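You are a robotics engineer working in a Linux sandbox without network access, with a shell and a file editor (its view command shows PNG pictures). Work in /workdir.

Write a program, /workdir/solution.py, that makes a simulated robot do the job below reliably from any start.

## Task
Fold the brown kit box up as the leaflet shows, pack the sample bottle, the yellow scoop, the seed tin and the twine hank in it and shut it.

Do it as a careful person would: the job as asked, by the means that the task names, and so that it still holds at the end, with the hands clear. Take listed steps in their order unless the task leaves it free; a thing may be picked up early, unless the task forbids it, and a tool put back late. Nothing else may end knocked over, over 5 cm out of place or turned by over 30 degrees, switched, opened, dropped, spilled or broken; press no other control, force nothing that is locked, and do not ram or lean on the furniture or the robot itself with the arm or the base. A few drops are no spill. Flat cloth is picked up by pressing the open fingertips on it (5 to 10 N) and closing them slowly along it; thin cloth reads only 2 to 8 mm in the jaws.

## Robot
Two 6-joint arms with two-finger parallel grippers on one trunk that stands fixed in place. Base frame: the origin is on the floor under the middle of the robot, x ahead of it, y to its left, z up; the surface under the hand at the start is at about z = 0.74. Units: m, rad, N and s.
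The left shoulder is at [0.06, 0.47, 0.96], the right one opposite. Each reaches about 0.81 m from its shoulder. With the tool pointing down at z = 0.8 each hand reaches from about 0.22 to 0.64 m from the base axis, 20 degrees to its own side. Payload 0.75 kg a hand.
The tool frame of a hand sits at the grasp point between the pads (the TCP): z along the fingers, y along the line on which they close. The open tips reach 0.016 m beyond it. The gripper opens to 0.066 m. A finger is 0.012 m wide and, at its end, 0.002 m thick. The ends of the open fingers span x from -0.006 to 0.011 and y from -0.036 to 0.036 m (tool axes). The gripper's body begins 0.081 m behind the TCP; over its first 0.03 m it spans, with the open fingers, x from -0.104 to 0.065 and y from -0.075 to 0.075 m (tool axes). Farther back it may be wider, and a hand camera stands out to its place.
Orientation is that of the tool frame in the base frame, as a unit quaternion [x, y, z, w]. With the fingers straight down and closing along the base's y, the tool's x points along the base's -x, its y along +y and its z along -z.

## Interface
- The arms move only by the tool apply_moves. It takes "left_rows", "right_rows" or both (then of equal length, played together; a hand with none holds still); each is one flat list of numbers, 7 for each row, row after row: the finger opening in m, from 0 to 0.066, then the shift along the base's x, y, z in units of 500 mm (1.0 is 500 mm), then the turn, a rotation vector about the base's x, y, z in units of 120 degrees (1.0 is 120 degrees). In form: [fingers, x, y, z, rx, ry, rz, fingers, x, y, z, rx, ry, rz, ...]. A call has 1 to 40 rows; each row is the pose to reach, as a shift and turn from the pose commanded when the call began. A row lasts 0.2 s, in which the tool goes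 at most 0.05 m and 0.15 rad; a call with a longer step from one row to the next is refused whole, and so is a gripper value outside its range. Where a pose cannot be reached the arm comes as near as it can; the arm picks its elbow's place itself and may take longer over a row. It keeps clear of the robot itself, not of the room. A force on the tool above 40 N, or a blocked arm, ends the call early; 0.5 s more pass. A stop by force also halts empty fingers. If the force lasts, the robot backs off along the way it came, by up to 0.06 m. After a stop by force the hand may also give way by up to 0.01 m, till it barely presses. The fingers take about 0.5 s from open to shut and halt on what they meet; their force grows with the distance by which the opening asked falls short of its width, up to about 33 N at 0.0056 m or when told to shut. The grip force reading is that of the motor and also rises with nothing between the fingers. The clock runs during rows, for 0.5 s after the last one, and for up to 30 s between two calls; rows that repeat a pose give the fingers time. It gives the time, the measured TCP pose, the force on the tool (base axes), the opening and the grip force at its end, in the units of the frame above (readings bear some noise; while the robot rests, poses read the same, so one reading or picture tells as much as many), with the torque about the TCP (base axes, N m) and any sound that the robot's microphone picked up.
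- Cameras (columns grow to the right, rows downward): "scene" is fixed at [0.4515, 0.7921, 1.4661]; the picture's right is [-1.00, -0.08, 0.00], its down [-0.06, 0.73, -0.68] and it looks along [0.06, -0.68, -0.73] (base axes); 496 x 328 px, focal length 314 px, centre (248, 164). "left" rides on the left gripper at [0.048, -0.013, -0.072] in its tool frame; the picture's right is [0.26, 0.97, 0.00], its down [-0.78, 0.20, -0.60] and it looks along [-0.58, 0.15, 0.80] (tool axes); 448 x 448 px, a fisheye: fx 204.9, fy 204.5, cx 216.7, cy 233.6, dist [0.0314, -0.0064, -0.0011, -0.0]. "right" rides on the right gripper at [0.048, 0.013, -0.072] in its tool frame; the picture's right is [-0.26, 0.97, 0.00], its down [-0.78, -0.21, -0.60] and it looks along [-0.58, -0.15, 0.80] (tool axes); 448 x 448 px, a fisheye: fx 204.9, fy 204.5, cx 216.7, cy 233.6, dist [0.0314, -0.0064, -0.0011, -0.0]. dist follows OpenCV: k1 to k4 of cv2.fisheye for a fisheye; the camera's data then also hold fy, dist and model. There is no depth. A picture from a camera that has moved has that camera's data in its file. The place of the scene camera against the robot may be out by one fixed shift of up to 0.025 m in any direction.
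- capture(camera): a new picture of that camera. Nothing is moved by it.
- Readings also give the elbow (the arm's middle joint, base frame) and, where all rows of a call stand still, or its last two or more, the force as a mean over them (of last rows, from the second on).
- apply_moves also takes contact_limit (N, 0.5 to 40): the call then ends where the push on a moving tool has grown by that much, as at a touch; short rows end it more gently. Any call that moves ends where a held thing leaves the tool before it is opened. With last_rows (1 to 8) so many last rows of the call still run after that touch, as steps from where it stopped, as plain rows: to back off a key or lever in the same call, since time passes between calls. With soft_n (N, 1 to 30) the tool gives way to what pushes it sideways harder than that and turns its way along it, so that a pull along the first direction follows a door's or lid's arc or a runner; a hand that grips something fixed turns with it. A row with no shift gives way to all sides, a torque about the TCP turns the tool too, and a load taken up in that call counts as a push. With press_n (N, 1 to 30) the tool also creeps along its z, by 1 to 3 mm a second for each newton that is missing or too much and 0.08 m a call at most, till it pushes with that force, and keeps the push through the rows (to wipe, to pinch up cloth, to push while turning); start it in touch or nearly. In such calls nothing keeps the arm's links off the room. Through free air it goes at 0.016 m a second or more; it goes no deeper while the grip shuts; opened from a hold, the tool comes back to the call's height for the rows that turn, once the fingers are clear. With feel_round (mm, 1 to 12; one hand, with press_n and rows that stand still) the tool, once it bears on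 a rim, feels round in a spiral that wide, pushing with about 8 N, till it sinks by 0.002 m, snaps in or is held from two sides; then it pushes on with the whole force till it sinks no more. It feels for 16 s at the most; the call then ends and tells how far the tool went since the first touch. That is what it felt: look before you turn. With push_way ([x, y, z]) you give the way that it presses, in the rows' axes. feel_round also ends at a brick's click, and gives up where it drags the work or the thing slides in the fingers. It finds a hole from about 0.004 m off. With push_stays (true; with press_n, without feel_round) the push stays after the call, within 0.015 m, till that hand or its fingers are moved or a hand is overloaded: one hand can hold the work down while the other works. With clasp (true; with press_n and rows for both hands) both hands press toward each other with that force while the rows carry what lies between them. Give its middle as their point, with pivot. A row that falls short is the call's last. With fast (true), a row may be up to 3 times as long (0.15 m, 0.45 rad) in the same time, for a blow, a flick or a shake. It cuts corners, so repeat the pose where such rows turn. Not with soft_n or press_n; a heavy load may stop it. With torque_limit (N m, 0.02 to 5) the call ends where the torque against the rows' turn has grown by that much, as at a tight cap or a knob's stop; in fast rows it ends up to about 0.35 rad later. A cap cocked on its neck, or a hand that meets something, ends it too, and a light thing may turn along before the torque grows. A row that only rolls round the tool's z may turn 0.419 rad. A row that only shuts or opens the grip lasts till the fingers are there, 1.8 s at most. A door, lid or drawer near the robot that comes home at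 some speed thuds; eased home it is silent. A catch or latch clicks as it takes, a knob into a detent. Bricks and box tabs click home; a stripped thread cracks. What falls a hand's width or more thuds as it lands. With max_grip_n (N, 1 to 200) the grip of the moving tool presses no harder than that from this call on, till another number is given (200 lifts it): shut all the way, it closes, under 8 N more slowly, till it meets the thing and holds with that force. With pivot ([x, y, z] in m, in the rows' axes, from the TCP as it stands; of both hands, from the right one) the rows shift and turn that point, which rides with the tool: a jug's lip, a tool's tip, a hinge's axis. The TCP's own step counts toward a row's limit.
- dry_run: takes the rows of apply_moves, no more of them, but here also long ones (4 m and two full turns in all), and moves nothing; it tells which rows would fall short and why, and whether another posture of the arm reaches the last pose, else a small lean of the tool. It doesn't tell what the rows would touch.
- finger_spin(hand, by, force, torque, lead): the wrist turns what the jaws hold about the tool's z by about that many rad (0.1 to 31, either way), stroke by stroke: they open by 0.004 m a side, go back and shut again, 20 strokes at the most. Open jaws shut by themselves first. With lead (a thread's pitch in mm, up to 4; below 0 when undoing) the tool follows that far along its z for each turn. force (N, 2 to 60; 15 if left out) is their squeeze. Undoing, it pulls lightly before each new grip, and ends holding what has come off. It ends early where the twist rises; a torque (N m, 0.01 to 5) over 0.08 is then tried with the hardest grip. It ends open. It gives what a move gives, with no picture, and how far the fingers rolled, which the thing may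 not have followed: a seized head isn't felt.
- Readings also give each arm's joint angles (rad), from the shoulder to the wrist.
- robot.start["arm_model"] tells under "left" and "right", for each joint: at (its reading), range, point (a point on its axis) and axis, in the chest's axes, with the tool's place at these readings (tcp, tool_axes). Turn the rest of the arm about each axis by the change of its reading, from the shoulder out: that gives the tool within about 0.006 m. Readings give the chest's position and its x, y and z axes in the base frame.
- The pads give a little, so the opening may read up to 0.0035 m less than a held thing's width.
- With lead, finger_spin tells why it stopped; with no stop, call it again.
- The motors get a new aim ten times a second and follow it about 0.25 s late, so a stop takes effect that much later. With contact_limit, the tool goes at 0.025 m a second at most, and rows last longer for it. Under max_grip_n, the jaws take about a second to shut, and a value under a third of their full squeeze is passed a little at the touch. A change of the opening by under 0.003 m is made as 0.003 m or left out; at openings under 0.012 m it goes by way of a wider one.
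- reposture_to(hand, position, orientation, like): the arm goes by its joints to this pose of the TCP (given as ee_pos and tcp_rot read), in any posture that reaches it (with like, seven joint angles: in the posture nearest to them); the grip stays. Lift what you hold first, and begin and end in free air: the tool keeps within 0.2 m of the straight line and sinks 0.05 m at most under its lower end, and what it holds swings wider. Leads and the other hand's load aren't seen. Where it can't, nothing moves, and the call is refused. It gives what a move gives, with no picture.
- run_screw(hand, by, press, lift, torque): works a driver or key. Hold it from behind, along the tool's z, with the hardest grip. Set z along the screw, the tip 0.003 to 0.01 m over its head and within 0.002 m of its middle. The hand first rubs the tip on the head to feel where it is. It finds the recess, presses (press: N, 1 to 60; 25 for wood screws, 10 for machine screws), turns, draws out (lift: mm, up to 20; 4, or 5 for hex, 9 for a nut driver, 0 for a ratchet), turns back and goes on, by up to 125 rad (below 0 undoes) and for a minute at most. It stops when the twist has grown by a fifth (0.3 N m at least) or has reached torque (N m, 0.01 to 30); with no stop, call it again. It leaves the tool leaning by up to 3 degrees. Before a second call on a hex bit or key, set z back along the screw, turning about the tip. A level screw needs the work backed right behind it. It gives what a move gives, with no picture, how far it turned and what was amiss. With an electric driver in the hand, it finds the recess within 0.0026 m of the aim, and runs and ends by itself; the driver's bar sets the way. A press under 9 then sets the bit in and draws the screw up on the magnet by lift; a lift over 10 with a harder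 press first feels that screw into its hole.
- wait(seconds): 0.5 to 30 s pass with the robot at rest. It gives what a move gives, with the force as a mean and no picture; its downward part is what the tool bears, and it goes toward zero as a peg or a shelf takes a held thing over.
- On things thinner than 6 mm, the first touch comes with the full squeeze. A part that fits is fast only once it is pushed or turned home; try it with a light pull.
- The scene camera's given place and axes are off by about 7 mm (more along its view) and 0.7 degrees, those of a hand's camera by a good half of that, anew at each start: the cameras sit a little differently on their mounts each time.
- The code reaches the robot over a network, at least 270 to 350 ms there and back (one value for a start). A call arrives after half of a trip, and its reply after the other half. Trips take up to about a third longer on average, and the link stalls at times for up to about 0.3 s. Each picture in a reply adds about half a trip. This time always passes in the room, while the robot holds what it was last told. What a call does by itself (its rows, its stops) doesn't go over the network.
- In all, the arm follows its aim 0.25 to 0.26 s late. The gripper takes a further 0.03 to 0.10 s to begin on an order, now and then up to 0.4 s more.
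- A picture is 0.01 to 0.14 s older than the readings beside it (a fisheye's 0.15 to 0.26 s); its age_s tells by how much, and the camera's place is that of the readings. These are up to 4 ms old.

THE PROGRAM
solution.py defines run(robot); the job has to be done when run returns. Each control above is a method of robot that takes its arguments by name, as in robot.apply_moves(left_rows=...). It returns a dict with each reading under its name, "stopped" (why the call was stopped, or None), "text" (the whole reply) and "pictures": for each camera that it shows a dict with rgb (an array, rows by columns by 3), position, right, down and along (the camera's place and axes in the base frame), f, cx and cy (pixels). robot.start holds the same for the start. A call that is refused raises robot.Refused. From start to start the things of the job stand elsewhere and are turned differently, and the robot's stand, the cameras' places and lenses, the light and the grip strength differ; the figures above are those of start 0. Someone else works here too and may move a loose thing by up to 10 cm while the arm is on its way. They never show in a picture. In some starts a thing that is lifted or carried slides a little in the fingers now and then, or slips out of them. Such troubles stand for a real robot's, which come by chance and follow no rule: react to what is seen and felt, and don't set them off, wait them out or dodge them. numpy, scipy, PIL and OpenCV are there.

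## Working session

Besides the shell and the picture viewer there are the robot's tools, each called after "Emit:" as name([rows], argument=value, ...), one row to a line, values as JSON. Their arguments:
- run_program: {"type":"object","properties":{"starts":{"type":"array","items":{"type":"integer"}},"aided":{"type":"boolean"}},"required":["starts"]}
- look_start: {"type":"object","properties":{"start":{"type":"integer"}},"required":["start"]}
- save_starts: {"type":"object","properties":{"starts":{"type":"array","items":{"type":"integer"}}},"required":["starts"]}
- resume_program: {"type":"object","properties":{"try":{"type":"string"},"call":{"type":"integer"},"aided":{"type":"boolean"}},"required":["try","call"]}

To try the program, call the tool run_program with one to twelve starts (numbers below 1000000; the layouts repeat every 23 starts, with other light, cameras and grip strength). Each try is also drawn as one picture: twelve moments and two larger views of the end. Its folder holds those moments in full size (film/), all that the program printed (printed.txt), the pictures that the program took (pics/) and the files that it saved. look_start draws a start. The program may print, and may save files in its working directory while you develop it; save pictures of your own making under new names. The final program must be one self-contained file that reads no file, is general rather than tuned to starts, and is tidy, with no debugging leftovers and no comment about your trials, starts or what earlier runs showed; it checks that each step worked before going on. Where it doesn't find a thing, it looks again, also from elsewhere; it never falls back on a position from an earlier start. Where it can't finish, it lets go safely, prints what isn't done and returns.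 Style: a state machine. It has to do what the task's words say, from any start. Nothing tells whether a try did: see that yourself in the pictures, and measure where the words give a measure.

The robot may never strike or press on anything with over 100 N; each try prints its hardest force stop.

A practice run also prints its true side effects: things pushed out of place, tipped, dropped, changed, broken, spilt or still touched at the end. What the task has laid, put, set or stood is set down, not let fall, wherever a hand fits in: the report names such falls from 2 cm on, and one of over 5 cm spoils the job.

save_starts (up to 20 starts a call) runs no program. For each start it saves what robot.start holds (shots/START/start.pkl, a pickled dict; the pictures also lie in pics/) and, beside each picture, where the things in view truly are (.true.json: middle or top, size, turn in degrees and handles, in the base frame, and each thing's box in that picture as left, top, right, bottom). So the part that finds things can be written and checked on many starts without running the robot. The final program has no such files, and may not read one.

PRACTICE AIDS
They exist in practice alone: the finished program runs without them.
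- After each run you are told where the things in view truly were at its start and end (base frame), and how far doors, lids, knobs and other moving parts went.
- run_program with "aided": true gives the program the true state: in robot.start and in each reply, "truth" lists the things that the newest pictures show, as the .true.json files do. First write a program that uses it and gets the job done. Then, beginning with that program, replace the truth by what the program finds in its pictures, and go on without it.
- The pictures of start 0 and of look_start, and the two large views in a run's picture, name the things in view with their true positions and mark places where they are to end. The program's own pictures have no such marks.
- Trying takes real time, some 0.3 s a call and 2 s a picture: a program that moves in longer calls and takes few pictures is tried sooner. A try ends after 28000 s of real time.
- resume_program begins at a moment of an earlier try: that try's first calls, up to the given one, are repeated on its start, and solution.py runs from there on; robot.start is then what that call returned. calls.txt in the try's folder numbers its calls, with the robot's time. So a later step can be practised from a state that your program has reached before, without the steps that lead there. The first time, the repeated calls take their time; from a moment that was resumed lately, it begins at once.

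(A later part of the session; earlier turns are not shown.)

```bash
cd /workdir; cat dev/exp.py dev/g1.py
```

```text
HOLD=(None,None,None,2)
def grip(B,h): return round(B.last[h+'_gripper_width']*1000,1),B.last[h+'_grasp_force']
def short(n): return n[:2]+n[-1] if n[-1] in 'LR' else n[:3]
def look(B,h,tag='',aid=True):
    pic=B.cap(h,str(tag));a=B.A[h];T=B.trk;p,R=B.meas(h)
    if not hasattr(a,'mount'): mountfit(B,h,pic)
    if h in B.seen:
        p0,R0=B.seen[h];d=np.linalg.norm(p-p0)/0.05+np.linalg.norm(rv(R@R0.T))/0.3;T.loosen(HAND[h],np.array([1,1,1,.5,.5,.5])*min(0.5+d,3))
    B.seen[h]=(p,R);b=B.T['brown kit box'];t=1+b['tilt']
    for i,v,sd in ((0,b['centre'][0]*1000,1),(1,b['centre'][1]*1000,1),(5,b['yaw'],.5)): T.set(i,v,sd)
    T.set(2,b['centre'][2]*1000-1.5 if b['centre'][2]>0.7425 else 740,.2 if b['centre'][2]<0.7425 else 1);T.set(3,0,b['tilt']+.1);T.set(4,0,b['tilt']+.1)
    for n,w in TRUTH.items():
        if w in B.T: T.set(n,B.T[w]['now'],.5)
    v=View(pic,p,R,a.mount);q=T.update([(h,v)]);B.log[-1].update(x=T.x.copy(),mount=a.mount,pR=(p,R))
    old=(a.dp,a.D);a.dp,a.D=T.hand(h);a.pose=(a.pose[0]+a.dp-old[0],a.D@old[1].T@a.pose[1])
    return q
def state(B):
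    b=B.T['brown kit box']
    return f"box {int(b['centre'][0]*1000)},{int(b['centre'][1]*1000)},{int(b['centre'][2]*1000)-741} {int(b['yaw'])} t{b['tilt']} "+' '.join(f"{short(n)}={B.T[w]['now']}" for n,w in TRUTH.items() if w in B.T and abs(B.T[w]['now'])>0.9 and (B.T[w]['now']!=B.said.get(n) or 0)) + (B.said.update({n:B.T[w]['now'] for n,w in TRUTH.items() if w in B.T}) or '')
def rep(B,h,K,tag,cal=False):
    if cal: q=look(B,h,tag)
    else: B.cap(h,str(tag))
    (det if tag in('top','drag') else log)(tag,K.tips(B,h) if K else '',force(B,h,K),'g',*grip(B,h),state(B),(q[0],round(q[1],2)) if cal else '')
def crease(B,at,out,cam):
    return Crease(*B.frame(),at,out,cam)
def run(robot):
    B=Bot(robot);B.said={}
    try: job(B)
    except Exception:
        import traceback;log(traceback.format_exc()[-500:])
    B.save()
def straddle(K,L,a,th,beta,sq=0,N=0,n=1,side=-1):
    t,b=rad(th),rad(beta);e=(L-a)*math.sin(b)-3*math.cos(b);g=(L-a)*math.cos(b)+3*math.sin(b)-0.05*e
    x,z=a*math.cos(t)-1.5*math.sin(t),1.5+a*math.sin(t)+1.5*math.cos(t)
    if side>0: return K.pose(x+g*math.cos(t-b),z+g*math.sin(t-b),th-beta,g-sq,side=1,n=n)
    return K.pose(x,z,th-beta,g,g-sq,N=N,n=n)

FLAPS={'sideR':((101.5,0),(1,0),43.5),'sideL':((-101.5,0),(-1,0),43.5),'inner':((0,-109.5),(0,-1),46.5),'flap':((0,232.5),(0,1),35),'wingR':((96.6,185),(1,0),33.4),'wingL':((-96.6,185),(-1,0),33.4)}
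def angle(B,n): return (B.T[TRUTH[n]]['now'] if TRUTH[n] in B.T else B.trk.angle(n))+(angle(B,'top') if n=='inner' else 0)
def pick_cam(B,h,at,out,poses):
    best=None
    for s in (1,-1):
        cam=(-out[1]*s,out[0]*s);K=crease(B,at,out,cam);q=B.A[h].q;cost=0
        for a in poses:
            q1=ik(h,*K.pose(*a)[:2])
            if q1 is None or (q1>HI-.08).any() or (q1<LO+.08).any() or q1[4]<0.3: cost=1e9;break
            cost+=abs(q1-q).max()+0.5*abs(q1[5]);q=q1
        if best is None or cost<best[0]: best=(cost,cam)
    return best[1] if best[0]<1e8 else None
def travel(B,h,p,R,g):
    a=B.A[h];z=max(p[2],a.pose[0][2],0.825)
    if a.lost: B.move(**{h:[(np.r_[a.pose[0][:2],z],None)]});B.repost(h,np.r_[p[:2],z],R)
    q0=ik(h,np.r_[a.pose[0][:2],z]-a.dp,a.D.T@a.pose[1],a.q);q1=ik(h,np.r_[p[:2],z]-a.dp,a.D.T@R)
    n=max(1,int(abs(q1-q0).max()/0.3));way=[(np.r_[a.pose[0][:2],z],None)]
    for i in range(1,n+1):
        P,Q=fk(h,q0+(q1-q0)*i/n);way.append((np.r_[(P+a.dp)[:2],z],a.D@Q,g))
    B.move(v=0.045,w=0.14,adapt=True,**{h:way+[(p,R,g),HOLD]})
def bite(L,d,th,e):
    x=L*math.cos(rad(th))+d+1.5*math.sin(rad(th));y=L*math.sin(rad(th))-1.5-1.5*math.cos(rad(th));r=math.hypot(x,y)
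    return math.degrees(math.atan2(y,x)-math.asin(e/r)),math.sqrt(r*r-e*e)
def force(B,h,K=None):
    F=B.felt(h)
    if K: F=[F@K.ex,F@K.xt,F[2]]
    return f'{np.linalg.norm(B.read(h)):.0f}:'+','.join(f'{x:.0f}' for x in F)
def lever(B,h,name,cam,N=14,top=54):
    at,out,L=FLAPS[name];K=crease(B,at,out,cam)
    travel(B,h,*K.pose(L+3,20,-2,66,side=1)[:3]);look(B,h,'hover');K=crease(B,at,out,cam);th0=angle(B,name)
    if th0>19: return th0
    xe=L*math.cos(rad(th0))+1.5*math.sin(rad(th0));d=66-xe-2.5;t=-2.0;e=max(0,L*math.sin(rad(th0))-0.7)
    B.move(v=0.008,**{h:[K.pose(-d,10,t,66),K.pose(-d,3,t,66),K.pose(-d,3,t,66,N=N,T=1,n=3),HOLD]});t0=K.tilt(B,h)
    look(B,h,'down');K=crease(B,at,out,cam);tp=K.tips(B,h);t1=K.tilt(B,h);K.o=K.o+[0,0,(tp[0][1]-3)/1000]
    r=K.o[:2]-SH[h][:2];psi=math.degrees(math.acos(unit(r)@K.ex[:2]));d=-tp[0][0];g=66-max(0,tp[1][0]-xe-2.5);ps=[]
    for i in range(4):
        g-=5.3 if i==0 else 3.1
        B.move(**{h:[K.pose(-d,3,t,B.A[h].g*1000,N=N,T=2,n=2),K.pose(-d,3,t,d+xe,g,N=N,T=2),HOLD]});w,f=grip(B,h);ps.append((w,f,round(K.tilt(B,h),1)));d=min(d,w-xe+1)
        if f>6: break
        t+=0.5
    out=[];off=t+2.6-0.6;th=th0
    if f>4:
        for stop in (th0+15,top):
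            way=[]
            while th<stop:
                th+=2.5 if stop<top else 4;t,gc=bite(L,d,th,e)
                if gc-g<(3.4 if th<th0+4 else 4.4): g-=3.1;d-=0.3
                way.append(K.pose(-d,3,t+off,gc,g,N=N,T=min(7,2+(th-th0))))
            ok=B.move(**{h:way+[HOLD]});B.cap(h);out.append((round(angle(B,name)),grip(B,h)[1],force(B,h)))
            if grip(B,h)[1]<2 or not ok: break
    t=K.tilt(B,h);w=grip(B,h)[0]
    B.move(**{h:[K.pose(-d,3,t,w,w+3,N=3,n=2),K.pose(-d,5,t,min(w+8,66),n=2),K.pose(-d,20,max(t-10,0),66,n=2),K.pose(-d,45,0,66),HOLD]});look(B,h,'free')
    log(f'{name} psi{psi:.0f} r{np.linalg.norm(r):.2f} from {th0:.1f} t {t0:.1f}/{t1:.1f}',tp,ps,out,'->',round(angle(B,name),1));return angle(B,name)
def W(B,p): c,Rb=B.frame();return c+Rb@np.array(p,float)/1000
def drag(B,h,at,to):
  for i in range(2):
    c,Rb=B.frame();d=np.r_[np.array(to)-c[:2],0]
    if np.linalg.norm(d)<0.014: return
    cam=pick_cam(B,h,at,(1,0),[(0,3,0,40)]);K=crease(B,at,(1,0),cam)
    travel(B,h,*K.pose(0,15,0,40,side=0)[:3]);a=[K.pose(0,3,0,40,side=0),K.pose(0,3,0,40,side=0,N=6,n=2)];K.o=K.o+d+unit(d)*0.008
    B.move(v=0.016,**{h:a+[K.pose(0,3,0,40,side=0,N=6),HOLD]});det('   lag',K.tips(B,h));K.o=K.o-unit(d)*0.008
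    B.move(**{h:[K.pose(0,3,0,40,side=0,n=2),K.pose(0,60,0,66,side=0),HOLD]});rep(B,h,None,'drag',1)
def twist(B,h,name,cam,tilt=54,N=2):
    at,out,L=FLAPS[name];K=crease(B,at,out,cam);th=angle(B,name);t0=max(th-48,-25);be=th-t0;xe=L*math.cos(rad(th))+1
    a=L-27
    while 1.5+a*math.sin(rad(th))+1.5+((L-a)*math.cos(rad(be))+2)*math.sin(rad(t0))<2.5: a+=0.5
    travel(B,h,*K.pose(xe+5,L*math.sin(rad(th))+8,t0,40,side=1)[:3]);look(B,h,'above');K=crease(B,at,out,cam);a2=max(a,L-23)
    way=[K.pose(xe+3,4,t0,40,side=1),straddle(K,L,a,th,be,-12,side=1),straddle(K,L,a,th,be,n=2)]+[straddle(K,L,a+1,th+k,be) for k in (10,20,30)]
    B.move(v=0.009,**{h:way+[HOLD]});rep(B,h,K,'   in')
    way=[straddle(K,L,a2,t+b,b,sq,N=N) for t,b,sq in ((t0+35,58,1),(t0+39,66,2),(t0+43,74,3),(t0+49,82,4),(36,88,6),(tilt,90,8))]
    B.move(w=0.09,**{h:way+[HOLD]});rep(B,h,K,'   twist')
    B.move(w=0.12,**{h:[straddle(K,L,a2,t+90,90,8,N=1) for t in (40,25,10)]+[K.pose(0,a2+2,0,20,side=0,n=2),K.pose(0,70,0,40,side=0),HOLD]});rep(B,h,None,'   free',1)
def two(B,I,O,sign,N=0,gc=None,n=1):
    """Tips at I and O (box mm)."""
    I,O=W(B,I),W(B,O);g=np.linalg.norm(O-I);y=(O-I)/g;Z=unit(-UP+y*y[2]);y=y*sign;R=np.array([np.cross(y,Z),y,Z]).T
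    p=(I+O)/2-R@[0.0047,0,0.016];F=np.array([0,0,-N])
    return p,R,g if gc is None else gc/1000,n,np.r_[F,np.cross(I-p,F)]
def ear(B,h,sx,sy,N=10):
    P=np.array([24,29.]);loc=lambda q,z:(sx*(101.5-q[0]),sy*(63.3-q[1]),z)
    path=[(-21,-14),(-9,-20),(6,-22),(20,-14),(28,-2),(31,12),(29.5,22.5)];best=None
    for sign in (1,-1):
        qs=[ik(h,*two(B,loc(P,3),loc(q,6),sign)[:2]) for q in path]
        if any(q is None for q in qs): continue
        cost=max(abs(q[5]) for q in qs)+10*max(abs(a-b).max()>2 for a,b in zip(qs,qs[1:]))
        if best is None or cost<best[0]: best=(cost,sign)
    sign=best[1];pose=lambda q,z,up=0,**k:two(B,loc(P,3+up),loc(q,z+up),sign,**k)
    travel(B,h,*pose(path[0],7,52)[:3]);rep(B,h,None,'ear',1)
    zs=[3+np.linalg.norm(P-q)*0.07 for q in path]
    B.move(v=0.012,**{h:[pose(path[0],7,52),pose(path[0],7),pose(path[0],7,N=N,n=2)]+[pose(q,z,N=N,n=2) for q,z in zip(path[1:5],zs[1:])]+[HOLD]});rep(B,h,None,'   90')
    B.move(**{h:[pose(q,z,N=N,n=2) for q,z in zip(path[5:],zs[5:])]+[pose(path[-1],zs[-1],N=N,gc=2,n=2),HOLD]});rep(B,h,None,'   in')
    B.move(**{h:[pose(path[5],zs[5],N=N,n=2),pose(path[4],zs[4],N=N,n=2),pose(path[3],zs[3],N=4,n=2),pose(path[3],zs[3],3,n=2),pose(path[3],zs[3],60),HOLD]});rep(B,h,None,'   free',1)
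def raise_flap(B,h,name,**k):
    at,out,L=FLAPS[name];cam=pick_cam(B,h,at,out,[(-20,30,0,66),(-20,3,45,60),(15,10,-20,20),(-15,15,54,5)])
    for i in range(4):
        if lever(B,h,name,cam)>19: break
    twist(B,h,name,cam,**k)
def wake(B,h='left'):
    B.cap('scene');B.repost('right',np.array([0.35,-0.3,0.95]),DOWN);B.repost(h,np.array([0.42,0.25,0.93]),DOWN);rep(B,h,None,'top',1)
def slanted(p,tilt,N=0,up=0,g=0.03,n=1,turn=0):
    """The right hand leaning toward its shoulder, its tips on p."""
    u=Rz(rad(turn))@unit((p-SH['right'])*[1,1,0]);t=rad(tilt);Z=u*math.sin(t)-UP*math.cos(t);X=-u*math.cos(t)-UP*math.sin(t);R=np.array([X,np.cross(Z,X),Z]).T
    arm=R@[0.0098,0,0.016];F=np.array([0,0,-N]);return p+UP*up-arm,R,g,n,np.r_[F,np.cross(arm,F)]
slanted0=slanted
def pin(B,at,N=20,tilt=38,g=0.03):
    slanted=lambda *a,**k:slanted0(*a,g=g,**k);h='right';p=W(B,at);B.repost(h,*slanted(p,tilt,up=0.07)[:2]);B.move(right=[slanted(p,tilt,up=0.04),HOLD]);q=look(B,h,'pin');p=W(B,at)
    B.move(v=0.012,right=[slanted(p,tilt,up=0.04),slanted(p,tilt),slanted(p,tilt,N,n=4),(None,None,None,3)]);B.pinned=slanted(p,tilt,N);log('pin',q,((B.true(h)[0]-B.A[h].pose[0])*1000).round(),force(B,h),f'r{np.linalg.norm((p-SH[h])[:2]):.2f}');return p
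def unpin(B,p,tilt=38,g=0.03):
    slanted=lambda *a,**k:slanted0(*a,g=g,**k);B.pinned=None;B.move(right=[slanted(p,tilt,n=4),slanted(p,tilt,up=0.09),HOLD])
def rolled(K,F,A,T0,s,t,N=0,sq=0,up=0,n=1,T=0):
    I=np.array([0,1.5])+43*dirn(F)+7*dirn(F+T0)+s*dirn(F+A)+1.5*dirn(F+A-90);g=(1.5-dirn(F-90)@(I-[0,1.5]))/(dirn(F-90)@dirn(t))
    return K.pose(I[0],I[1]+up,t,min(g,66),min(max(g-sq,0),66),N=N,n=n,T=T)
def push(K,u,z,t,g,H=0,n=1):
    p,R,g,n,w=K.pose(u,z,t,g,side=1,n=n);F=-K.ex*H;return p,R,g,n,np.r_[F,np.cross(K.o+K.ex*u/1000+UP*z/1000-p,F)]
def roll_over(B,h='left'):
    at,out,_=SPOTS['front'];cam=pick_cam(B,h,at,out,[(-10,75,0,60),(-25,45,-20,40),(-8,14,0,10)]);K=crease(B,at,out,cam);F=angle(B,'front');S=Flap(B,'front');T0=min(S.rest[0],90);A=sum(S.rest)
    x=S.outline(F)[:,0].max();travel(B,h,*push(K,x+7,88,0,66)[:3]);look(B,h,'roll');K=crease(B,at,out,cam);B.said={};log('roll',state(B))
    arc=[push(K,S.outline(f)[:,0].max(),43*math.sin(rad(f))-10,0,66,np.interp(f,[F,F+15],[1,6])) for f in np.linspace(F,86,6)];T1=lambda a:max(T0,np.interp(a,[140,180],[5,85]))
    for tag,way in (('0',[push(K,x+7,43*math.sin(rad(F))-10,0,66)]+arc),('a',[push(K,4,33,-33,66,6),rolled(K,87,A,T0,34,-30,0,0,up=2,n=3,T=6)]),
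        ('b',[rolled(K,88,100,T1(100),34,-20,4,0,n=3,T=5),rolled(K,89,125,T1(125),33,-10,9,1,n=4,T=4)]),('c',[rolled(K,90,150,T1(150),33,-3,8,3,n=4,T=2)]),('d',[rolled(K,90,178,T1(178),32,3,6,6,n=5,T=1)]),('e',[rolled(K,90,180,90,32,3,10,10,n=3)])):
        ok=B.move(v=0.008,**{h:way+[HOLD]});rep(B,h,K,tag)
        if not ok: break
    p,R=B.true(h);g=grip(B,h)[0]/1000+0.016;B.move(**{h:[(p,R,min(g,0.066),4),(p+UP*0.06,R),HOLD]});rep(B,h,None,'free',1);B.cap('scene')
def place(B,to,yaw):
    for i in range(3):
        y0=B.trk.x[5];d=(yaw-y0+180)%360-180
        if abs(d)<6 and abs(complex(*B.frame()[0][:2])-to)<0.015: return
        for c,a in [(to,y0+d),(to,y0+d-360*np.sign(d))]+[(complex(x,y),y0+e/2) for e in (d,d-360*np.sign(d)) for x in (0.44,0.40,0.48) for y in (0.36,0.32,0.40)]:
            plan=carry_plan(B,c,a)
            if plan: break
        carry(B,*plan)
def job(B):
    h='left';wake(B);c,Rb=B.frame();sides=sorted(('sideR','sideL'),key=lambda n:-max(ease(complex(x,c[1]),B.trk.x[5],n)-abs(x-c[0])*3 for x in np.arange(0.35,0.5,0.01)))
    for i,n in enumerate(sides):
        arrange(B,[n],i>0)
        if not do_fold(B,n): return
    place(B,0.45+0.37j,155);log(state(B),B.last['clock']);p=pin(B,(0,222,3));ear(B,'fearR');ear(B,'fearL')
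    if do_fold(B,'inner') and do_fold(B,'front'): roll_over(B)
    unpin(B,p)
```

```bash
cd /workdir; cat dev/fake.py fk/base.py
```

```text
# local replica of the box and the arms; exec'd after lib4.py and trk.py
import mujoco
from scipy.spatial import ConvexHull
CLEN={'front':205,'top':198,'inner':197,'back':205,'lid':193,'flap':180,'side':126.6,'fear':38.5,'bear':38.5,'wing':113}
def fake_xml(mu,mut):
    f=lambda a:' '.join(f'{x:.6g}' for x in np.ravel(a));mesh=''
    def panel(n):
        nonlocal mesh
        parent,at,o,pts=PANELS[n];at=np.array(at,float);P=np.array(pts,float)-at;pa=np.array(PANELS[parent][1],float) if parent else at
        if n[:4] in('base','fron','top','back','lid','side'):
            g=f'<geom name="{n}" type="box" size="{f(np.r_[np.ptp(P,axis=0)/2,1.5]/1000)}" pos="{f(np.r_[(P.max(0)+P.min(0))/2,0]/1000)}"/>'
        else:
            mesh+=f'<mesh name="{n}" vertex="{f([np.r_[p,z]/1000 for p in P for z in (-1.5,1.5)])}"/>';g=f'<geom name="{n}" type="mesh" mesh="{n}"/>'
        if n=='base': g+='<geom name="strip" type="box" size=".1 .0285 .0015" pos="0 -.0285 0" contype="0" conaffinity="4" mass="0"/>'
        if n=='inner': g+=''.join(f'<geom name="tab{k}" type="box" size=".017 .003 .0015" pos="{k*.056} -.041 0" contype="4" conaffinity="0" mass="0"/>' for k in (1,-1))
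        j=f'<joint name="{n}" axis="{o[1]} {-o[0]} 0" armature="6e-5" damping="0.004" solreffriction="0.004 1" solimpfriction="0.99 0.999 0.001"/>' if parent else '<freejoint name="base"/>'
        return f'<body name="{n}" pos="{f(np.r_[at-pa,0]/1000)}">{j}{g}'+''.join(panel(c) for c in NAMES if PANELS[c][0]==n)+'</body>'
    box=panel('base');arms=act=eq=''
    for k in (1,-1):
        v=[(x,y*k,16) for x in(-.4,9.8) for y in (0,2)]+[(x,2.9*k,-39) for x in(-20,30)]+[(x,25*k,-44) for x in(-8,17)]+[(x,y*k,-70) for x in(-15,25) for y in (8,30)]
        mesh+=f'<mesh name="fin{k}" vertex="{f(np.array(v)/1000)}"/>'
    for h in SH:
        s=SG[h];ax=[(0,0,s),(0,1,0),(0,1,0),(0,0,s),(0,1,0),(0,0,s)];pos=[SH[h],(0,0,0),(.0596,0,.3),(0,0,.3),(0,0,0),(0,0,0)];a=''
        for i in range(6):
            a+=f'<body pos="{f(pos[i])}" gravcomp="1"><inertial pos="0 0 .05" mass=".3" diaginertia=".001 .001 .001"/><joint name="{h}{i}" axis="{f(ax[i])}" armature="{KJ[i]*0.002}" damping="{KJ[i]*0.1}" frictionloss="{FRIC[i]}" solimpfriction="0.99 0.999 0.001"/>'
            act+=f'<position name="{h}{i}" joint="{h}{i}" kp="{KJ[i]}"/>'
        a+=f'<body name="{h}" pos="0 0 .1997" gravcomp="1"><geom name="{h}body" type="box" size=".03 .076 .02" pos="0 0 -.101" mass=".01" contype="{2+8*(h=='left')}" conaffinity="{1+8*(h!='left')}"/><geom name="{h}cambody" type="box" size=".0845 .028 .022" pos="-.0195 0 -.099" mass=".01" contype="{2+8*(h=='left')}" conaffinity="{1+8*(h!='left')}"/>'
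        for k in (1,-1):
            a+=f'<body gravcomp="1"><joint name="{h}f{k}" type="slide" axis="0 {k} 0" armature="1" damping="200" range="0 .033" solreflimit="0.004 1"/><geom name="{h}f{k}" type="mesh" mesh="fin{k}" mass=".05" contype="2" conaffinity="1" priority="1" friction="{mut}"/></body>'
            act+=f'<position name="{h}f{k}" joint="{h}f{k}" kp="6600" forcerange="-33 33"/>'
        eq+=f'<joint joint1="{h}f1" joint2="{h}f-1" solref="0.004 1" solimp="0.99 0.999 0.001"/>';arms+=a+'</body>'*7
    return f'''<mujoco><compiler angle="radian"/><option timestep="0.002" integrator="implicitfast" cone="elliptic" impratio="10" iterations="30" tolerance="1e-7"/>
<default><geom density="170" friction="{mu}" solref="0.004 1" solimp="0.98 0.995 0.001"/></default><asset>{mesh}</asset>
<worldbody><geom name="table" type="plane" size="2 2 .1" pos="0 0 .74"/>{box}{arms}</worldbody><equality>{eq}</equality><actuator>{act}</actuator></mujoco>'''
class Fake:
    def __init__(s,c=(0.44,0.35),yaw=156,sets={},mu=0.6,mut=0.75,M=1.3,grip=30,hands={},seed=0,film=0,k={},click=False):
        s.m=m=mujoco.MjModel.from_xml_string(fake_xml(mu,mut));s.d=d=mujoco.MjData(m);s.rng=np.random.default_rng(seed);s.gs=grip;s.cap=200;s.film=film;s.frames=[];s.next=0
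        s.J=np.array([m.joint(n).id for n in NAMES[1:]]);s.Q=m.jnt_qposadr[s.J];s.V=m.jnt_dofadr[s.J];s.M0=np.array([CLEN[n.rstrip('LR')]*M/1000*k.get(n,1) for n in NAMES[1:]])
        s.rest=np.array([sets.get(n,sets.get(n.rstrip('LR'),0.)) for n in NAMES[1:]],float);d.qpos[s.Q]=np.radians(s.rest+[sets.get(n.rstrip('LR')+'+',0) for n in NAMES[1:]]);m.dof_frictionloss[s.V]=0.07*s.M0
        d.qpos[:7]=[c[0],c[1],0.7415,math.cos(rad(yaw/2)),0,0,math.sin(rad(yaw/2))];s.A={};s.hard=0;s.stops=0;s.clicked=False;s.peak=s.rest.copy()
        for h in SH:
            p,R=hands.get(h,(np.array([0.38,0.25*-SG[h],0.95]),DOWN));q=ik(h,p,R);i=m.joint(h+'0');a=m.actuator(h+'0').id
            s.A[h]=dict(q=slice(i.qposadr[0],i.qposadr[0]+6),f=i.qposadr[0]+6,a=a,qc=q-sag(h,q),g=0.066);A=s.A[h];A['cmd']=fk(h,A['qc'])
            d.qpos[A['q']]=q;d.qpos[A['f']:A['f']+2]=0.033
        goal=s.rest.copy();k=IDX['front']-1
        if click:
            s.clicked=True
            for n in('front','top','inner'): d.qpos[s.Q[IDX[n]-1]]=math.pi/2
        elif goal[k]:
            d.qpos[s.Q[k]]=0
            for f in np.linspace(0,1,25): s.rest=goal.copy();s.rest[k]*=f;s.run(0.02)
        s.run(0.4);s.start=s.reply()
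    def creases(s):
        th=np.degrees(s.d.qpos[s.Q]);s.peak=np.maximum(s.peak,th);s.rest=np.minimum(np.maximum(s.rest,np.minimum(0.58*th-6.5,th-11.2)),np.where(th<0,np.maximum(0.58*th+6.5,th+11.2),th+13))
        span=np.where(th>s.rest,np.maximum((s.rest+6.5)/0.58-s.rest,11.2),np.maximum(((abs(s.rest)+6.5)/0.58-abs(s.rest))*np.where(s.rest<0,1,0.6),13))
        s.m.jnt_stiffness[s.J]=s.M0/np.radians(span);s.m.qpos_spring[s.Q]=np.radians(s.rest)
        if s.clicked:
            for n in('front','top','inner'): s.m.jnt_stiffness[s.J[IDX[n]-1]]=4;s.m.qpos_spring[s.Q[IDX[n]-1]]=math.pi/2
        else:
            t=s.tab()
            if max(abs(th[IDX[n]-1]-90) for n in('front','top','inner'))<6: s.clicked=True
    def tab(s):
        b,i=s.d.body('base'),s.d.body('inner');return b.xmat.reshape(3,3)[:,1:].T@(i.xpos+i.xmat.reshape(3,3)@[0,-.042,0]-b.xpos)*1000+[0,1.5]
    def wrench(s,h):
        A=s.A[h];q=s.d.qpos[A['q']];return np.linalg.solve(jac(h,q).T,-KJ*(s.d.ctrl[A['a']:A['a']+6]-q-0.1*s.d.qvel[A['q'].start-1:A['q'].stop-1])-bias(q))
    def run(s,T,to={},watch=False):
        n=max(1,round(T/0.02));d=s.d;st={h:s.A[h]['qc']+sag(h,s.A[h]['qc']) for h in SH};en={h:to[h]+sag(h,to[h]) if h in to else st[h] for h in SH}
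        for i in range(1,n+1):
            for h,A in s.A.items():
                d.ctrl[A['a']:A['a']+6]=st[h]+(en[h]-st[h])*i/n;d.ctrl[A['a']+6:A['a']+8]=A['g']/2
                F=min(s.gs,A.get('cap',200));s.m.actuator_forcerange[A['a']+6:A['a']+8]=[-F,33]
            for k in (0,1): s.creases();mujoco.mj_step(s.m,d,5)
            if s.film and d.time>=s.next: s.next=d.time+s.film;s.snap()
        for h in to: s.A[h]['qc']=to[h]
        return watch and max(np.linalg.norm(s.wrench(h)[:3]) for h in to)>40
    def angles(s): return dict(zip(NAMES[1:],np.degrees(s.d.qpos[s.Q])))
    def reply(s,stop=None):
        d=s.d;r=dict(clock=round(d.time,1),stopped=stop,text='stopped '+stop if stop else 'clock')
        for h,A in s.A.items():
            q=d.qpos[A['q']].copy();p,R=fk(h,q);w=s.wrench(h)
            r.update({h+'_ee_pos':p,h+'_joint angles':np.insert(q,2,0),h+'_contact_force':w[:3],h+'_moment':w[3:]+np.cross(0.1997*R[:,2],w[:3]),h+'_gripper_width':round(float(d.qpos[A['f']]*2),4),h+'_grasp_force':round(float(max(0,-d.actuator_force[A['a']+6])),1)})
        R=d.body('base').xmat.reshape(3,3)
        r['truth']=[dict(name='brown kit box',centre=list(d.qpos[:3]),yaw=math.degrees(math.atan2(R[1,0],R[0,0])),tilt=round(math.degrees(math.acos(min(1,R[2,2])))))]+[dict(name=TRUTH[n],now=round(float(a),1)) for n,a in s.angles().items()]
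        r['pictures']={c:None for c in('left','right','scene')};return r
    def capture(s,camera): s.run(0.2);return s.reply()
    def wait(s,seconds): s.run(seconds);return s.reply()
    def reposture_to(s,hand,position,orientation,like=None):
        R=Rot.from_quat(orientation).as_matrix();q=ik(hand,position,R);s.run(1.5,{hand:q});s.A[hand]['cmd']=(np.array(position),R);s.run(0.5);return s.reply()
    def apply_moves(s,left_rows=None,right_rows=None,max_grip_n=None,**k):
        rows={h:np.reshape(x,(-1,7)) for h,x in (('left',left_rows),('right',right_rows)) if x is not None};base={h:s.A[h]['cmd'] for h in rows};stop=None
        for i in range(len(next(iter(rows.values())))):
            to={}
            for h,x in rows.items():
                A=s.A[h];A['cmd']=(base[h][0]+x[i,1:4]*0.5,mat(x[i,4:]*rad(120))@base[h][1]);q=ik(h,*A['cmd'],A['qc']);to[h]=A['qc'] if q is None else q
                if max_grip_n: A['cap']=max_grip_n
                dg=x[i,0]-A['g']
                if abs(dg)>=0.0015: A['g']+=np.sign(dg)*max(abs(dg),0.003)
            if s.run(0.2,to,True):
                stop=f'in row {i+1}: the force on the tool passed its limit';s.stops+=1;print('   STOP',s.contacts(),[s.wrench(h)[:3].round() for h in rows],s.d.qpos[s.A['left']['q']].round(2))
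                for h in rows: A=s.A[h];q=s.d.qpos[A['q']].copy();A['qc']=q-sag(h,q);A['cmd']=fk(h,A['qc'])
                break
        s.run(0.5);return s.reply(stop)
    def contacts(s,least=0.8):
        out={};f=np.zeros(6)
        for i,c in enumerate(s.d.contact):
            mujoco.mj_contactForce(s.m,s.d,i,f);k='-'.join(s.m.geom(g).name.replace('left','L').replace('right','R') for g in c.geom);out[k]=out.get(k,0)+f[0]
        return ' '.join(f'{k}:{v:.0f}' for k,v in out.items() if v>least and 'table' not in k)
    def snap(s,tag=''):
        b=s.d.body('base');s.frames.append((tag or f'{s.d.time:.1f}',s.d.geom_xpos.copy(),s.d.geom_xmat.copy(),b.xpos.copy(),b.xmat.copy()))
    def sheet(s,views,W=6,S=260,frames=None,name='v/f.png'):
        m=s.m;shapes={}
        for g in range(1,m.ngeom):
            if m.geom(g).name.endswith('body'): continue
            if m.geom_type[g]==6: V=np.array([(x,y,z) for x in(-1,1) for y in(-1,1) for z in(-1,1)])*m.geom_size[g]
            else: k=m.geom_dataid[g];V=m.mesh_vert[m.mesh_vertadr[k]:m.mesh_vertadr[k]+m.mesh_vertnum[k]].astype(float)
            shapes[g]=(V,ConvexHull(V))
        ims=[];yy,xx=np.mgrid[:S,:S]
        for tag,P,Rm,c,Rb in (frames or s.frames):
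            for at,az,el,span in views:
                Rb=Rb.reshape(3,3);y=math.atan2(Rb[1,0],Rb[0,0]);o=np.r_[c[:2],.74]+Rz(y)@np.array(at)/1000;e=Rz(y+rad(az))@[math.cos(rad(el)),0,math.sin(rad(el))];r=unit(np.cross(UP,e));C=np.array([r,-np.cross(e,r),e])
                im=np.full((S,S,3),235,np.uint8);Z=np.full((S,S),-1e9);ID=np.zeros((S,S),np.int32)
                for g,(V,H) in shapes.items():
                    R=C@Rm[g].reshape(3,3);X=(V@R.T+C@(P[g]-o))*1000*S/span+[S/2,S/2,0];n=m.geom(g).name
                    col=np.array((90,90,90) if n[:4] in('left','righ') else {'fear':(60,190,60),'bear':(60,190,60),'top':(40,40,230),'inne':(230,140,60),'wing':(200,60,200),'flap':(40,200,220)}.get(n[:4],(90,140,190)))
                    for t,eqn in zip(H.simplices,H.equations):
                        N=R@eqn[:3]
                        if N[2]<0.004: continue
                        mk=np.zeros((S,S),np.uint8);cv2.fillConvexPoly(mk,np.round(X[t,:2]*16).astype(np.int32),1,8,4);z=np.clip(X[t[0],2]-(N[0]*(xx-X[t[0],0])+N[1]*(yy-X[t[0],1]))/N[2],X[t,2].min(),X[t,2].max());ok=(mk>0)&(z>Z)
                        if el==0 and n[:4] in('side',) and az in(0,180): continue
                        Z[ok]=z[ok];im[ok]=col*(0.62+0.38*abs(N@[0.35,-0.6,0.72]));ID[ok]=g
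                im[(ID!=np.roll(ID,1,0))|(ID!=np.roll(ID,1,1))]//=2;cv2.putText(im,str(tag),(2,12),0,0.45,(0,0,0),1);im[-1]=0;im[:,-1]=0;ims.append(im)
        while len(ims)%W: ims.append(ims[0]*0)
        cv2.imwrite('/workdir/'+name,np.vstack([np.hstack(ims[i:i+W]) for i in range(0,len(ims),W)]))
def fake_look(B,h,tag='',aid=True):
    B.cap(h,str(tag));T=B.trk;b=B.T['brown kit box'];T.x[:3]=b['centre'][0]*1000,b['centre'][1]*1000,740;T.x[5]=b['yaw']
    for n,w in TRUTH.items(): T.x[6+IDX[n]]=B.T[w]['now']
    return 200,0.9
import os,sys,time
os.chdir('/workdir/fk')
def load(*files):
    G={'__name__':'x'}
    for f in ('lib4','trk')+files+('fake',): exec(compile(open(f'/workdir/dev/{f}.py').read(),f,'exec'),G)
    G['look']=G['fake_look'];G['LOGF']=sys.stdout;return {k:v for k,v in G.items() if not k.startswith('__')}
```

```bash
cd /workdir; cat dev/f5.py
```

```text
FLAT=-2.3;DWELL=0;GROOVE=999
def kept(th): return max(0,0.63*th-8.7)
def dirn(a): return np.array([math.cos(rad(a)),math.sin(rad(a))])
class Flap:
    """A panel seen along its crease: u outward, z up, in mm."""
    def __init__(s,B,name):
        s.name=name;s.at,s.out,s.L=SPOTS[name];s.rest=(B.trk.angle('top'),B.trk.angle('inner'))
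    def outline(s,th):
        a,b=s.rest;links={'front':[(43,th),(7,th+a),(0.1,th+a+b)]}.get(s.name,[(s.L,th)]);p=np.array([0,1.5]);pts=[]
        for l,a in links: pts+=[p+x*dirn(a)+1.5*dirn(a-90) for x in np.linspace(0,l,int(l)+2)];p=p+l*dirn(a)
        return np.array(pts)
    def corner(s,th): return s.outline(th)[-1]
    def kept(s,th): return kept(th)
    def gap(s,d,th,t):
        r=s.outline(th)-[-d,3];u=r@dirn(t);up=r@dirn(t+90)>-0.3;up[-1]=True
        return u[up].max()
    def lean(s,d,th,e):
        r=s.outline(min(th,110))-[-d,3];x,z=r[-1];a,b=s.outline(th)[-10]-[-d,3]
        t=math.degrees(math.atan2(z,x)-math.asin(min(e/math.hypot(x,z),1)))+max(0,th-110)*0.6
        return min(t,50,max(12,math.degrees(math.atan2(b,a))) if th>100 else 50)
def settle(B,h):
    if np.linalg.norm(B.true(h)[0]-B.A[h].pose[0])>0.011: log('  ! off');p,R=B.A[h].pose;B.resync(h);B.move(**{h:[(p,R),HOLD]})
#        squeeze, lifts from (<2, <6, more), set for a full fold, end, need, farthest inner tip
RECIPE={'sid':(12,(28,45,58),19,140,72,26),'win':(12,(28,45,58),5,164,86,38),'fla':(17,(28,45,58),9,168,88,40),'inn':(14,(38,52,66),19,142,58,23),'fro':(16,(40,50,60),12,88,33,26)}
CYC=10
def fold(B,h,name,cam,N=14,TT=4):
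    flat=FLAT-0.7;redo=0;S=Flap(B,name);at,out=S.at,S.out;K=crease(B,at,out,cam);th0=angle(B,name);P,lifts,ripe,end,need,far=RECIPE[name[:3]]
    room=lambda th:min(63.3-S.outline(min(th,90))[:,0].max(),far if name!='inner' or th<GROOVE else 0.5);high=lambda th:(62 if name=='front' else 0)+max(25,S.corner(th)[1]+12)
    D=room(th0);D0=min(D,60-max(chain(th0,*S.rest,39.5)[0],0)) if name=='front' else D;travel(B,h,*K.pose(-D0,high(th0),flat,66)[:3]);look(B,h,'hover');K=crease(B,at,out,cam)
    if D0<D: B.move(v=0.012,**{h:[K.pose(-D0,high(th0),flat,66),K.pose(-D0,9+43*math.sin(rad(th0))/2,flat,66),K.pose(-D,8,flat,66,T=2,n=4)]})
    r=K.o[:2]-SH[h][:2];line=f'{name} psi{math.degrees(math.acos(unit(r)@K.ex[:2])):.0f} r{np.linalg.norm(r):.2f}';det(line);way=[];t0=B.last['clock']
    for cycle in range(CYC):
        groove=name=='inner' and D<2;zt=3+groove*7*math.sin(rad(S.rest[0]));B.move(v=0.008,**{h:way+[K.pose(-D,zt,flat,66),K.pose(-D,zt,flat,66,N=N*(0.5 if groove else 1),n=2,T=-4*groove),(None,None,None,3)]});f0=force(B,h,K);c0=K.o.copy()
        look(B,h,'down');K=crease(B,at,out,cam);tp=K.tips(B,h);slid=(K.o-c0)@K.ex*1000;th0=angle(B,name);d=-tp[0][0];t=flat;line+=f' {th0:.0f}';S=Flap(B,name)
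        if abs(tp[0][1]-zt)>5 or d<(5 if name!='inner' else -4):
            line+=' miss';det('  miss',tp);D=room(th0);way=[K.pose(-D,high(th0),flat,66,n=4)];continue
        K.o=K.o+[0,0,(tp[0][1]-3)/1000]
        xe=S.outline(min(th0,90))[:,0].max();e=S.corner(th0)[1];g=min(d+xe,63.5)+0.3;ps=[];soft=th0>=12
        if not soft:
            for i in range(5):
                g-=3.1
                B.move(**{h:[K.pose(-d,3,t,d+xe,g,N=N,T=TT),HOLD]});w,f=grip(B,h);ps.append(f);det('      bite',round(t,2),round(K.tilt(B,h),2),K.tips(B,h),w,f,force(B,h,K))
                if f>(min(P-2,9.5) if th0<2 else 4): break
                t+=0.45 if f<5 else 0.15
            d=min(d,w-xe+1+f/15)
            if th0<2 and redo<4 and (ps[0]>5.5 or len(ps)>4):
                redo+=1;flat=flat-1.0 if ps[0]>5.5 else t-1.1;line+=f' ({flat:.1f})';way=[K.pose(-d,3,t,w,w+2,n=2),K.pose(-d,9,flat,w,w+2),K.pose(-D,9,flat,66,n=2)];continue
        else: g=grip(B,h)[0]
        full=th0>ripe;line+=f" {'Z' if full else 'A' if th0<2 else 'B'}"
        top=end if full else lifts[int(th0>=2)+int(th0>=6)] if name!='inner' else min(96,42+th0*2.8);th=th0-2.5*soft;up=[];off=t-S.lean(d,th0,e) if th0<60 else 0
        while th<top:
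            th=min(top,th+(2.5 if th<min(th0+25,50) else 4.5 if th<70 else 7));t=S.lean(d,th,e)+off*max(0,1-(th-th0)/70) if th0<60 else min(flat+(th-th0),S.lean(d,th,0))
            G=S.gap(d,th,t);sq=np.interp(th,[20,60,100],[P/4.5,P/6.5,2.5])+(3 if th<65 or name=='front' else 0)
            if G-g<sq: g-=max(3.1,sq-(G-g));d-=0.5*(th<70)
            up.append((th,t,G,(-d,3,t,G,max(g,0),-1,N,1,-4 if groove else np.interp(th,[0,60,130,160],[TT,max(5,TT*0.7),5,1]))))
        ok=True;cuts=[0]+[i for i in range(1,len(up)-2) if int(up[i][1]/17)>int(up[i-1][1]/17) and up[i][0]>45 and full]+[len(up)]
        for i,j in zip(cuts,cuts[1:]):
            rows=[K.pose(*u[3]) for u in up[i:j]];ok=B.move(opts=dict(max_grip_n=P),**{h:rows[:1]+[HOLD]*int(soft and i==0)+rows[1:]+[HOLD]*int(full and j==len(up))})
            if not ok: break
            e=B.true(h)[0]+B.true(h)[1]@[0.0047,0,0.016]-B.A[h].pose[0]-B.A[h].pose[1]@[0.0047,0,0.016];K.o=K.o+np.clip(e,-0.004,0.004)*0.8;det('     seg',round(up[j-1][0]),(np.array([e@K.ex,e@K.xt,e[2]])*1000).round(1),force(B,h,K),grip(B,h))
        DWELL and B.r.wait(seconds=DWELL);B.cap(h,name);a=(round(angle(B,name)),[round(angle(B,k)) for k in ('top','fearR','fearL')]*(name in('inner','front')),grip(B,h),force(B,h,K),K.tips(B,h)[0],round(K.tilt(B,h)));way=[];low=S.kept(top)
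        line+=f'>{a[0]:.0f}'+'!'*int(a[0]<top-12)
        if ok:
            for th,t,G,_ in up[-2::-1]:
                if th<low-2: break
                if th<70 and len(way)%2==0 and th>low+8: way.append(None);continue
                if G-g>np.interp(th-low,[0,15],[4.5,5.5]): g+=max(3.1,G-g-3)
                way.append(K.pose(-d,3,t,G,g,N=N*0.65,T=min(2,(th-low)/4)))
            way=[w for w in way if w]
        else: t=K.tilt(B,h);G=grip(B,h)[0]
        way+=[K.pose(-d,3,t,G,min(66,G+5),N=N/3,n=2)]
        det(f'  {th0:.1f} I{tp[0]} s{slid:.0f} {f0}',ps,'->',top,*a,'' if ok else 'STOP')
        if full:
            G=min(66,d+max(0,S.outline(low)[:,0].max())+12);t=max(low-90,flat)
            B.move(opts=dict(max_grip_n=200),**{h:way+[K.pose(-d,6,t,G,n=2),K.pose(-d,max(62,S.corner(low)[1]+15+35*(name=='front')),0,G),HOLD]});look(B,h,'free');th0=angle(B,name);way=[];K=crease(B,at,out,cam);D=room(th0)
            if th0>=need: break
            way=[K.pose(-D,max(58,high(th0)),flat,66,n=3)]
        else:
            B.move(opts=dict(max_grip_n=200),**{h:way+[K.pose(-d,6,max(flat,t-6),66,n=2),K.pose(-d,8,flat,66,n=2),HOLD]});settle(B,h);look(B,h,'up');K=crease(B,at,out,cam);th0=angle(B,name);S=Flap(B,name);D=room(th0);way=[K.pose(-D,8+5*(D<2),flat,66,n=2)]
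    else: B.move(**{h:way+[K.pose(-D,62,0,66)]})
    log(line,f'= {th0:.0f} in {B.last["clock"]-t0:.0f}s');return th0>=need
def hull(B):
    fr=panel_frames(B.trk.x[ANG]);return np.concatenate([np.c_[np.array(PANELS[n][3]),np.zeros(len(PANELS[n][3]))]@fr[0][k].T+fr[1][k] for k,n in enumerate(NAMES)])[:,:2]/1000
SPOTS=dict(FLAPS,inner=((0,-116.5),(0,-1),39.5),front=((0,-66.5),(0,-1),46),fearR=((90,-55),None,0),fearL=((-90,-55),None,0),bearR=((90,55),None,0),bearL=((-90,55),None,0))
def ease(c,yaw,name):
    """How well the left arm works at this panel, for boxes at c turned by yaw: under 0 it cannot."""
    at,out,L=SPOTS[name];z=np.exp(1j*np.radians(yaw));p=c+z*complex(*at)/1000;u=p-complex(*SH['left'][:2]);r=abs(u)
    m=[(r-0.30)/0.09,(0.56-r)/0.07,(p.real-0.31)/0.02,(0.545-p.imag)/0.02]
    if out:
        ex=z*complex(*out);psi=np.degrees(abs(np.angle(ex/u)));e=p+ex*(L+4)/1000;w=p-ex*0.17
        m+=[(psi-36)/25,(e.real-0.305)/0.015,(0.545-e.imag)/0.015,(0.575-abs(w-complex(*SH['left'][:2])))/0.06,(w.real-0.27)/0.03,(abs(w-complex(*SH['left'][:2]))-0.24)/0.05,(0.66-w.real)/0.03,0.3+(165-psi)/45]
        if name=='front': m+=[(125-psi)/25]
    return np.minimum(np.min(m,0),1)
def arrange(B,names,turn=True):
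    c,Rb=B.frame();c0=complex(*c[:2]);y0=B.trk.x[5]
    if min(ease(c0,y0,n) for n in names[:1+(names[0]=='inner')])>(0.45 if turn else 0.15): return
    X,Y,A=np.meshgrid(np.arange(0.33,0.56,0.01),np.arange(0.16,0.52,0.01),y0+(np.arange(-175,176,5.) if turn else np.zeros(1)),indexing='ij');C=(X+1j*Y).ravel();A=A.ravel()
    H=hull(B);P=C[:,None]+np.exp(1j*np.radians(A))[:,None]*(H[:,0]+1j*H[:,1]);now=c0+np.exp(1j*rad(y0))*(H[:,0]+1j*H[:,1])
    ok=(P.imag.min(1)>min(0.14,now.imag.min() if not turn else 1))&(P.real.max(1)<0.665)&(P.real.min(1)>0.2);score=0;run=np.ones(len(C),bool)
    for i,n in enumerate(names):
        e=ease(C,A,n);run&=e>(0.55 if i else 0.1);score=score+run*((0.3+e)*(2 if i==0 else 0.6))
    score=np.where(ok,score-abs(A-y0)/300-abs(C-c0)*2,-9)
    for k in np.argsort(-score)[:600:3]:
        plan=carry_plan(B,C[k],A[k]) if turn else 1
        if plan: break
    det('arrange',names[0],np.round(C[k],2),round(A[k]),[round(float(ease(C[k],A[k],n)),1) for n in names])
    if turn: carry(B,*plan)
    else: drag(B,'left',(0,0),(C[k].real,C[k].imag))
def carry_plan(B,to,yaw,h='left'):
    c,Rb=B.frame();c0=complex(*c[:2]);y0=B.trk.x[5];best=None;n=max(2,int(abs(yaw-y0)/12),int(abs(to-c0)/0.03));H=hull(B);H=H[:,0]+1j*H[:,1];path=[]
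    for f in np.linspace(0,1,n+1):
        a=y0+(yaw-y0)*f;z=np.exp(1j*rad(a));mid=(c0+np.exp(1j*rad(y0))*0.05j)*(1-f)+(to+np.exp(1j*rad(yaw))*0.05j)*f;p=mid-z*0.05j;P=p+z*H
        if 0<f<1: p+=1j*max(0,min(0.14,(c0+np.exp(1j*rad(y0))*H).imag.min())-P.imag.min())-max(0,P.real.max()-0.665)
        path.append((np.array([p.real,p.imag,0.74]),Rz(rad(a))))
    for name in ('sideR','sideL'):
        th=angle(B,name);at,out,L=FLAPS[name];at=(at[0],25)
        if th<60: continue
        for s in (1,-1):
            pose=lambda fr,a,g,up=0,at=at,out=out,s=s,th=th:Crease(*fr,at,out,(0,s)).pose(a*math.cos(rad(th)),1.5+a*math.sin(rad(th))+up,(th-90)*0.7,g,side=0)[:3]
            qs=[ik(h,*pose(path[0],62,0)[:2])]+[ik(h,*pose(fr,20,0)[:2]) for fr in path]+[ik(h,*pose(path[-1],62,0)[:2])]
            if any(q is None for q in qs): continue
            qs=np.unwrap(qs,axis=0);cost=abs(qs[:,5]).max()+0.3*abs(qs[0]-B.A[h].q).max()
            if (qs>HI-.1).any() or (qs<LO+.1).any() or qs[:,4].min()<0.32 or min(pose(fr,20,0)[0][0] for fr in path)<0.28: continue
            if best is None or cost<best[0]: best=(cost,pose)
    return best and (best[1],path)
def carry(B,pose,path,h='left'):
    travel(B,h,*pose(B.frame(),58,36));look(B,h,'carry');fr=B.frame()
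    B.move(v=0.012,**{h:[pose(fr,20,36),pose(fr,20,0)+(3,),HOLD]});w=grip(B,h)
    B.move(v=0.02,w=0.1,**{h:[pose(fr,20,0,4)]+[pose(f,20,0,4) for f in path[1:]]+[pose(path[-1],20,0,1)+(3,),pose(path[-1],20,36,1)+(3,),pose(path[-1],60,36),HOLD]});look(B,h,'carried')
    det('  carried',w,state(B),f't={B.last["clock"]:.0f}')
def do_fold(B,name,**k):
    h='left';at,out,L=SPOTS[name];cam=pick_cam(B,h,at,out,[(-20,30,0,66),(-20,3,15,60),(-20,3,30,60),(-25,3,50,20)]);return fold(B,h,name,cam,**k)
def ear(B,name,N=15,h='left'):
    sx,sy=np.sign(SPOTS[name][0]);P=np.array([12,33.]);loc=lambda q,z:(sx*(101.5-q[0]),sy*(63.3-q[1]),z)
    path=[(-36,-8),(-24,-19),(-9,-24),(6,-23),(20,-14),(28,-2),(29,8),(28.5,14)];best=None
    for sign in (1,-1):
        qs=[ik(h,*two(B,loc(P,3),loc(q,6),sign)[:2]) for q in path]
        if any(q is None for q in qs): continue
        cost=max(abs(q[5]) for q in qs)+10*max(abs(a-b).max()>2 for a,b in zip(qs,qs[1:]))
        if best is None or cost<best[0]: best=(cost,sign)
    sign=best[1];pose=lambda q,z,up=0,**k:two(B,loc(P,3+up),loc(q,z+up),sign,**k);t0=B.last['clock']
    travel(B,h,*pose(path[0],7,52)[:3]);look(B,h,'ear');y0=B.trk.x[5];zs=[3+np.linalg.norm(P-q)*0.07 for q in path]
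    B.move(v=0.012,**{h:[pose(path[0],7,52),pose(path[0],7),pose(path[0],7,N=N,n=2)]+[pose(q,z,N=N,n=2) for q,z in zip(path[1:],zs[1:])]+[HOLD]});B.cap(h,name);a=angle(B,name),grip(B,h),force(B,h)
    B.move(**{h:[pose(path[k],zs[k],N=N,n=2) for k in (6,5)]+[pose(path[4],zs[4],N=N,n=2),pose((12,-24),7,N=4,n=2),pose((12,-24),7,3,n=2),pose((12,-24),7,60),HOLD]});look(B,h,'free')
    log(name,*a,'=',angle(B,name),f'turned {B.trk.x[5]-y0:.0f} in {B.last["clock"]-t0:.0f}s')
```

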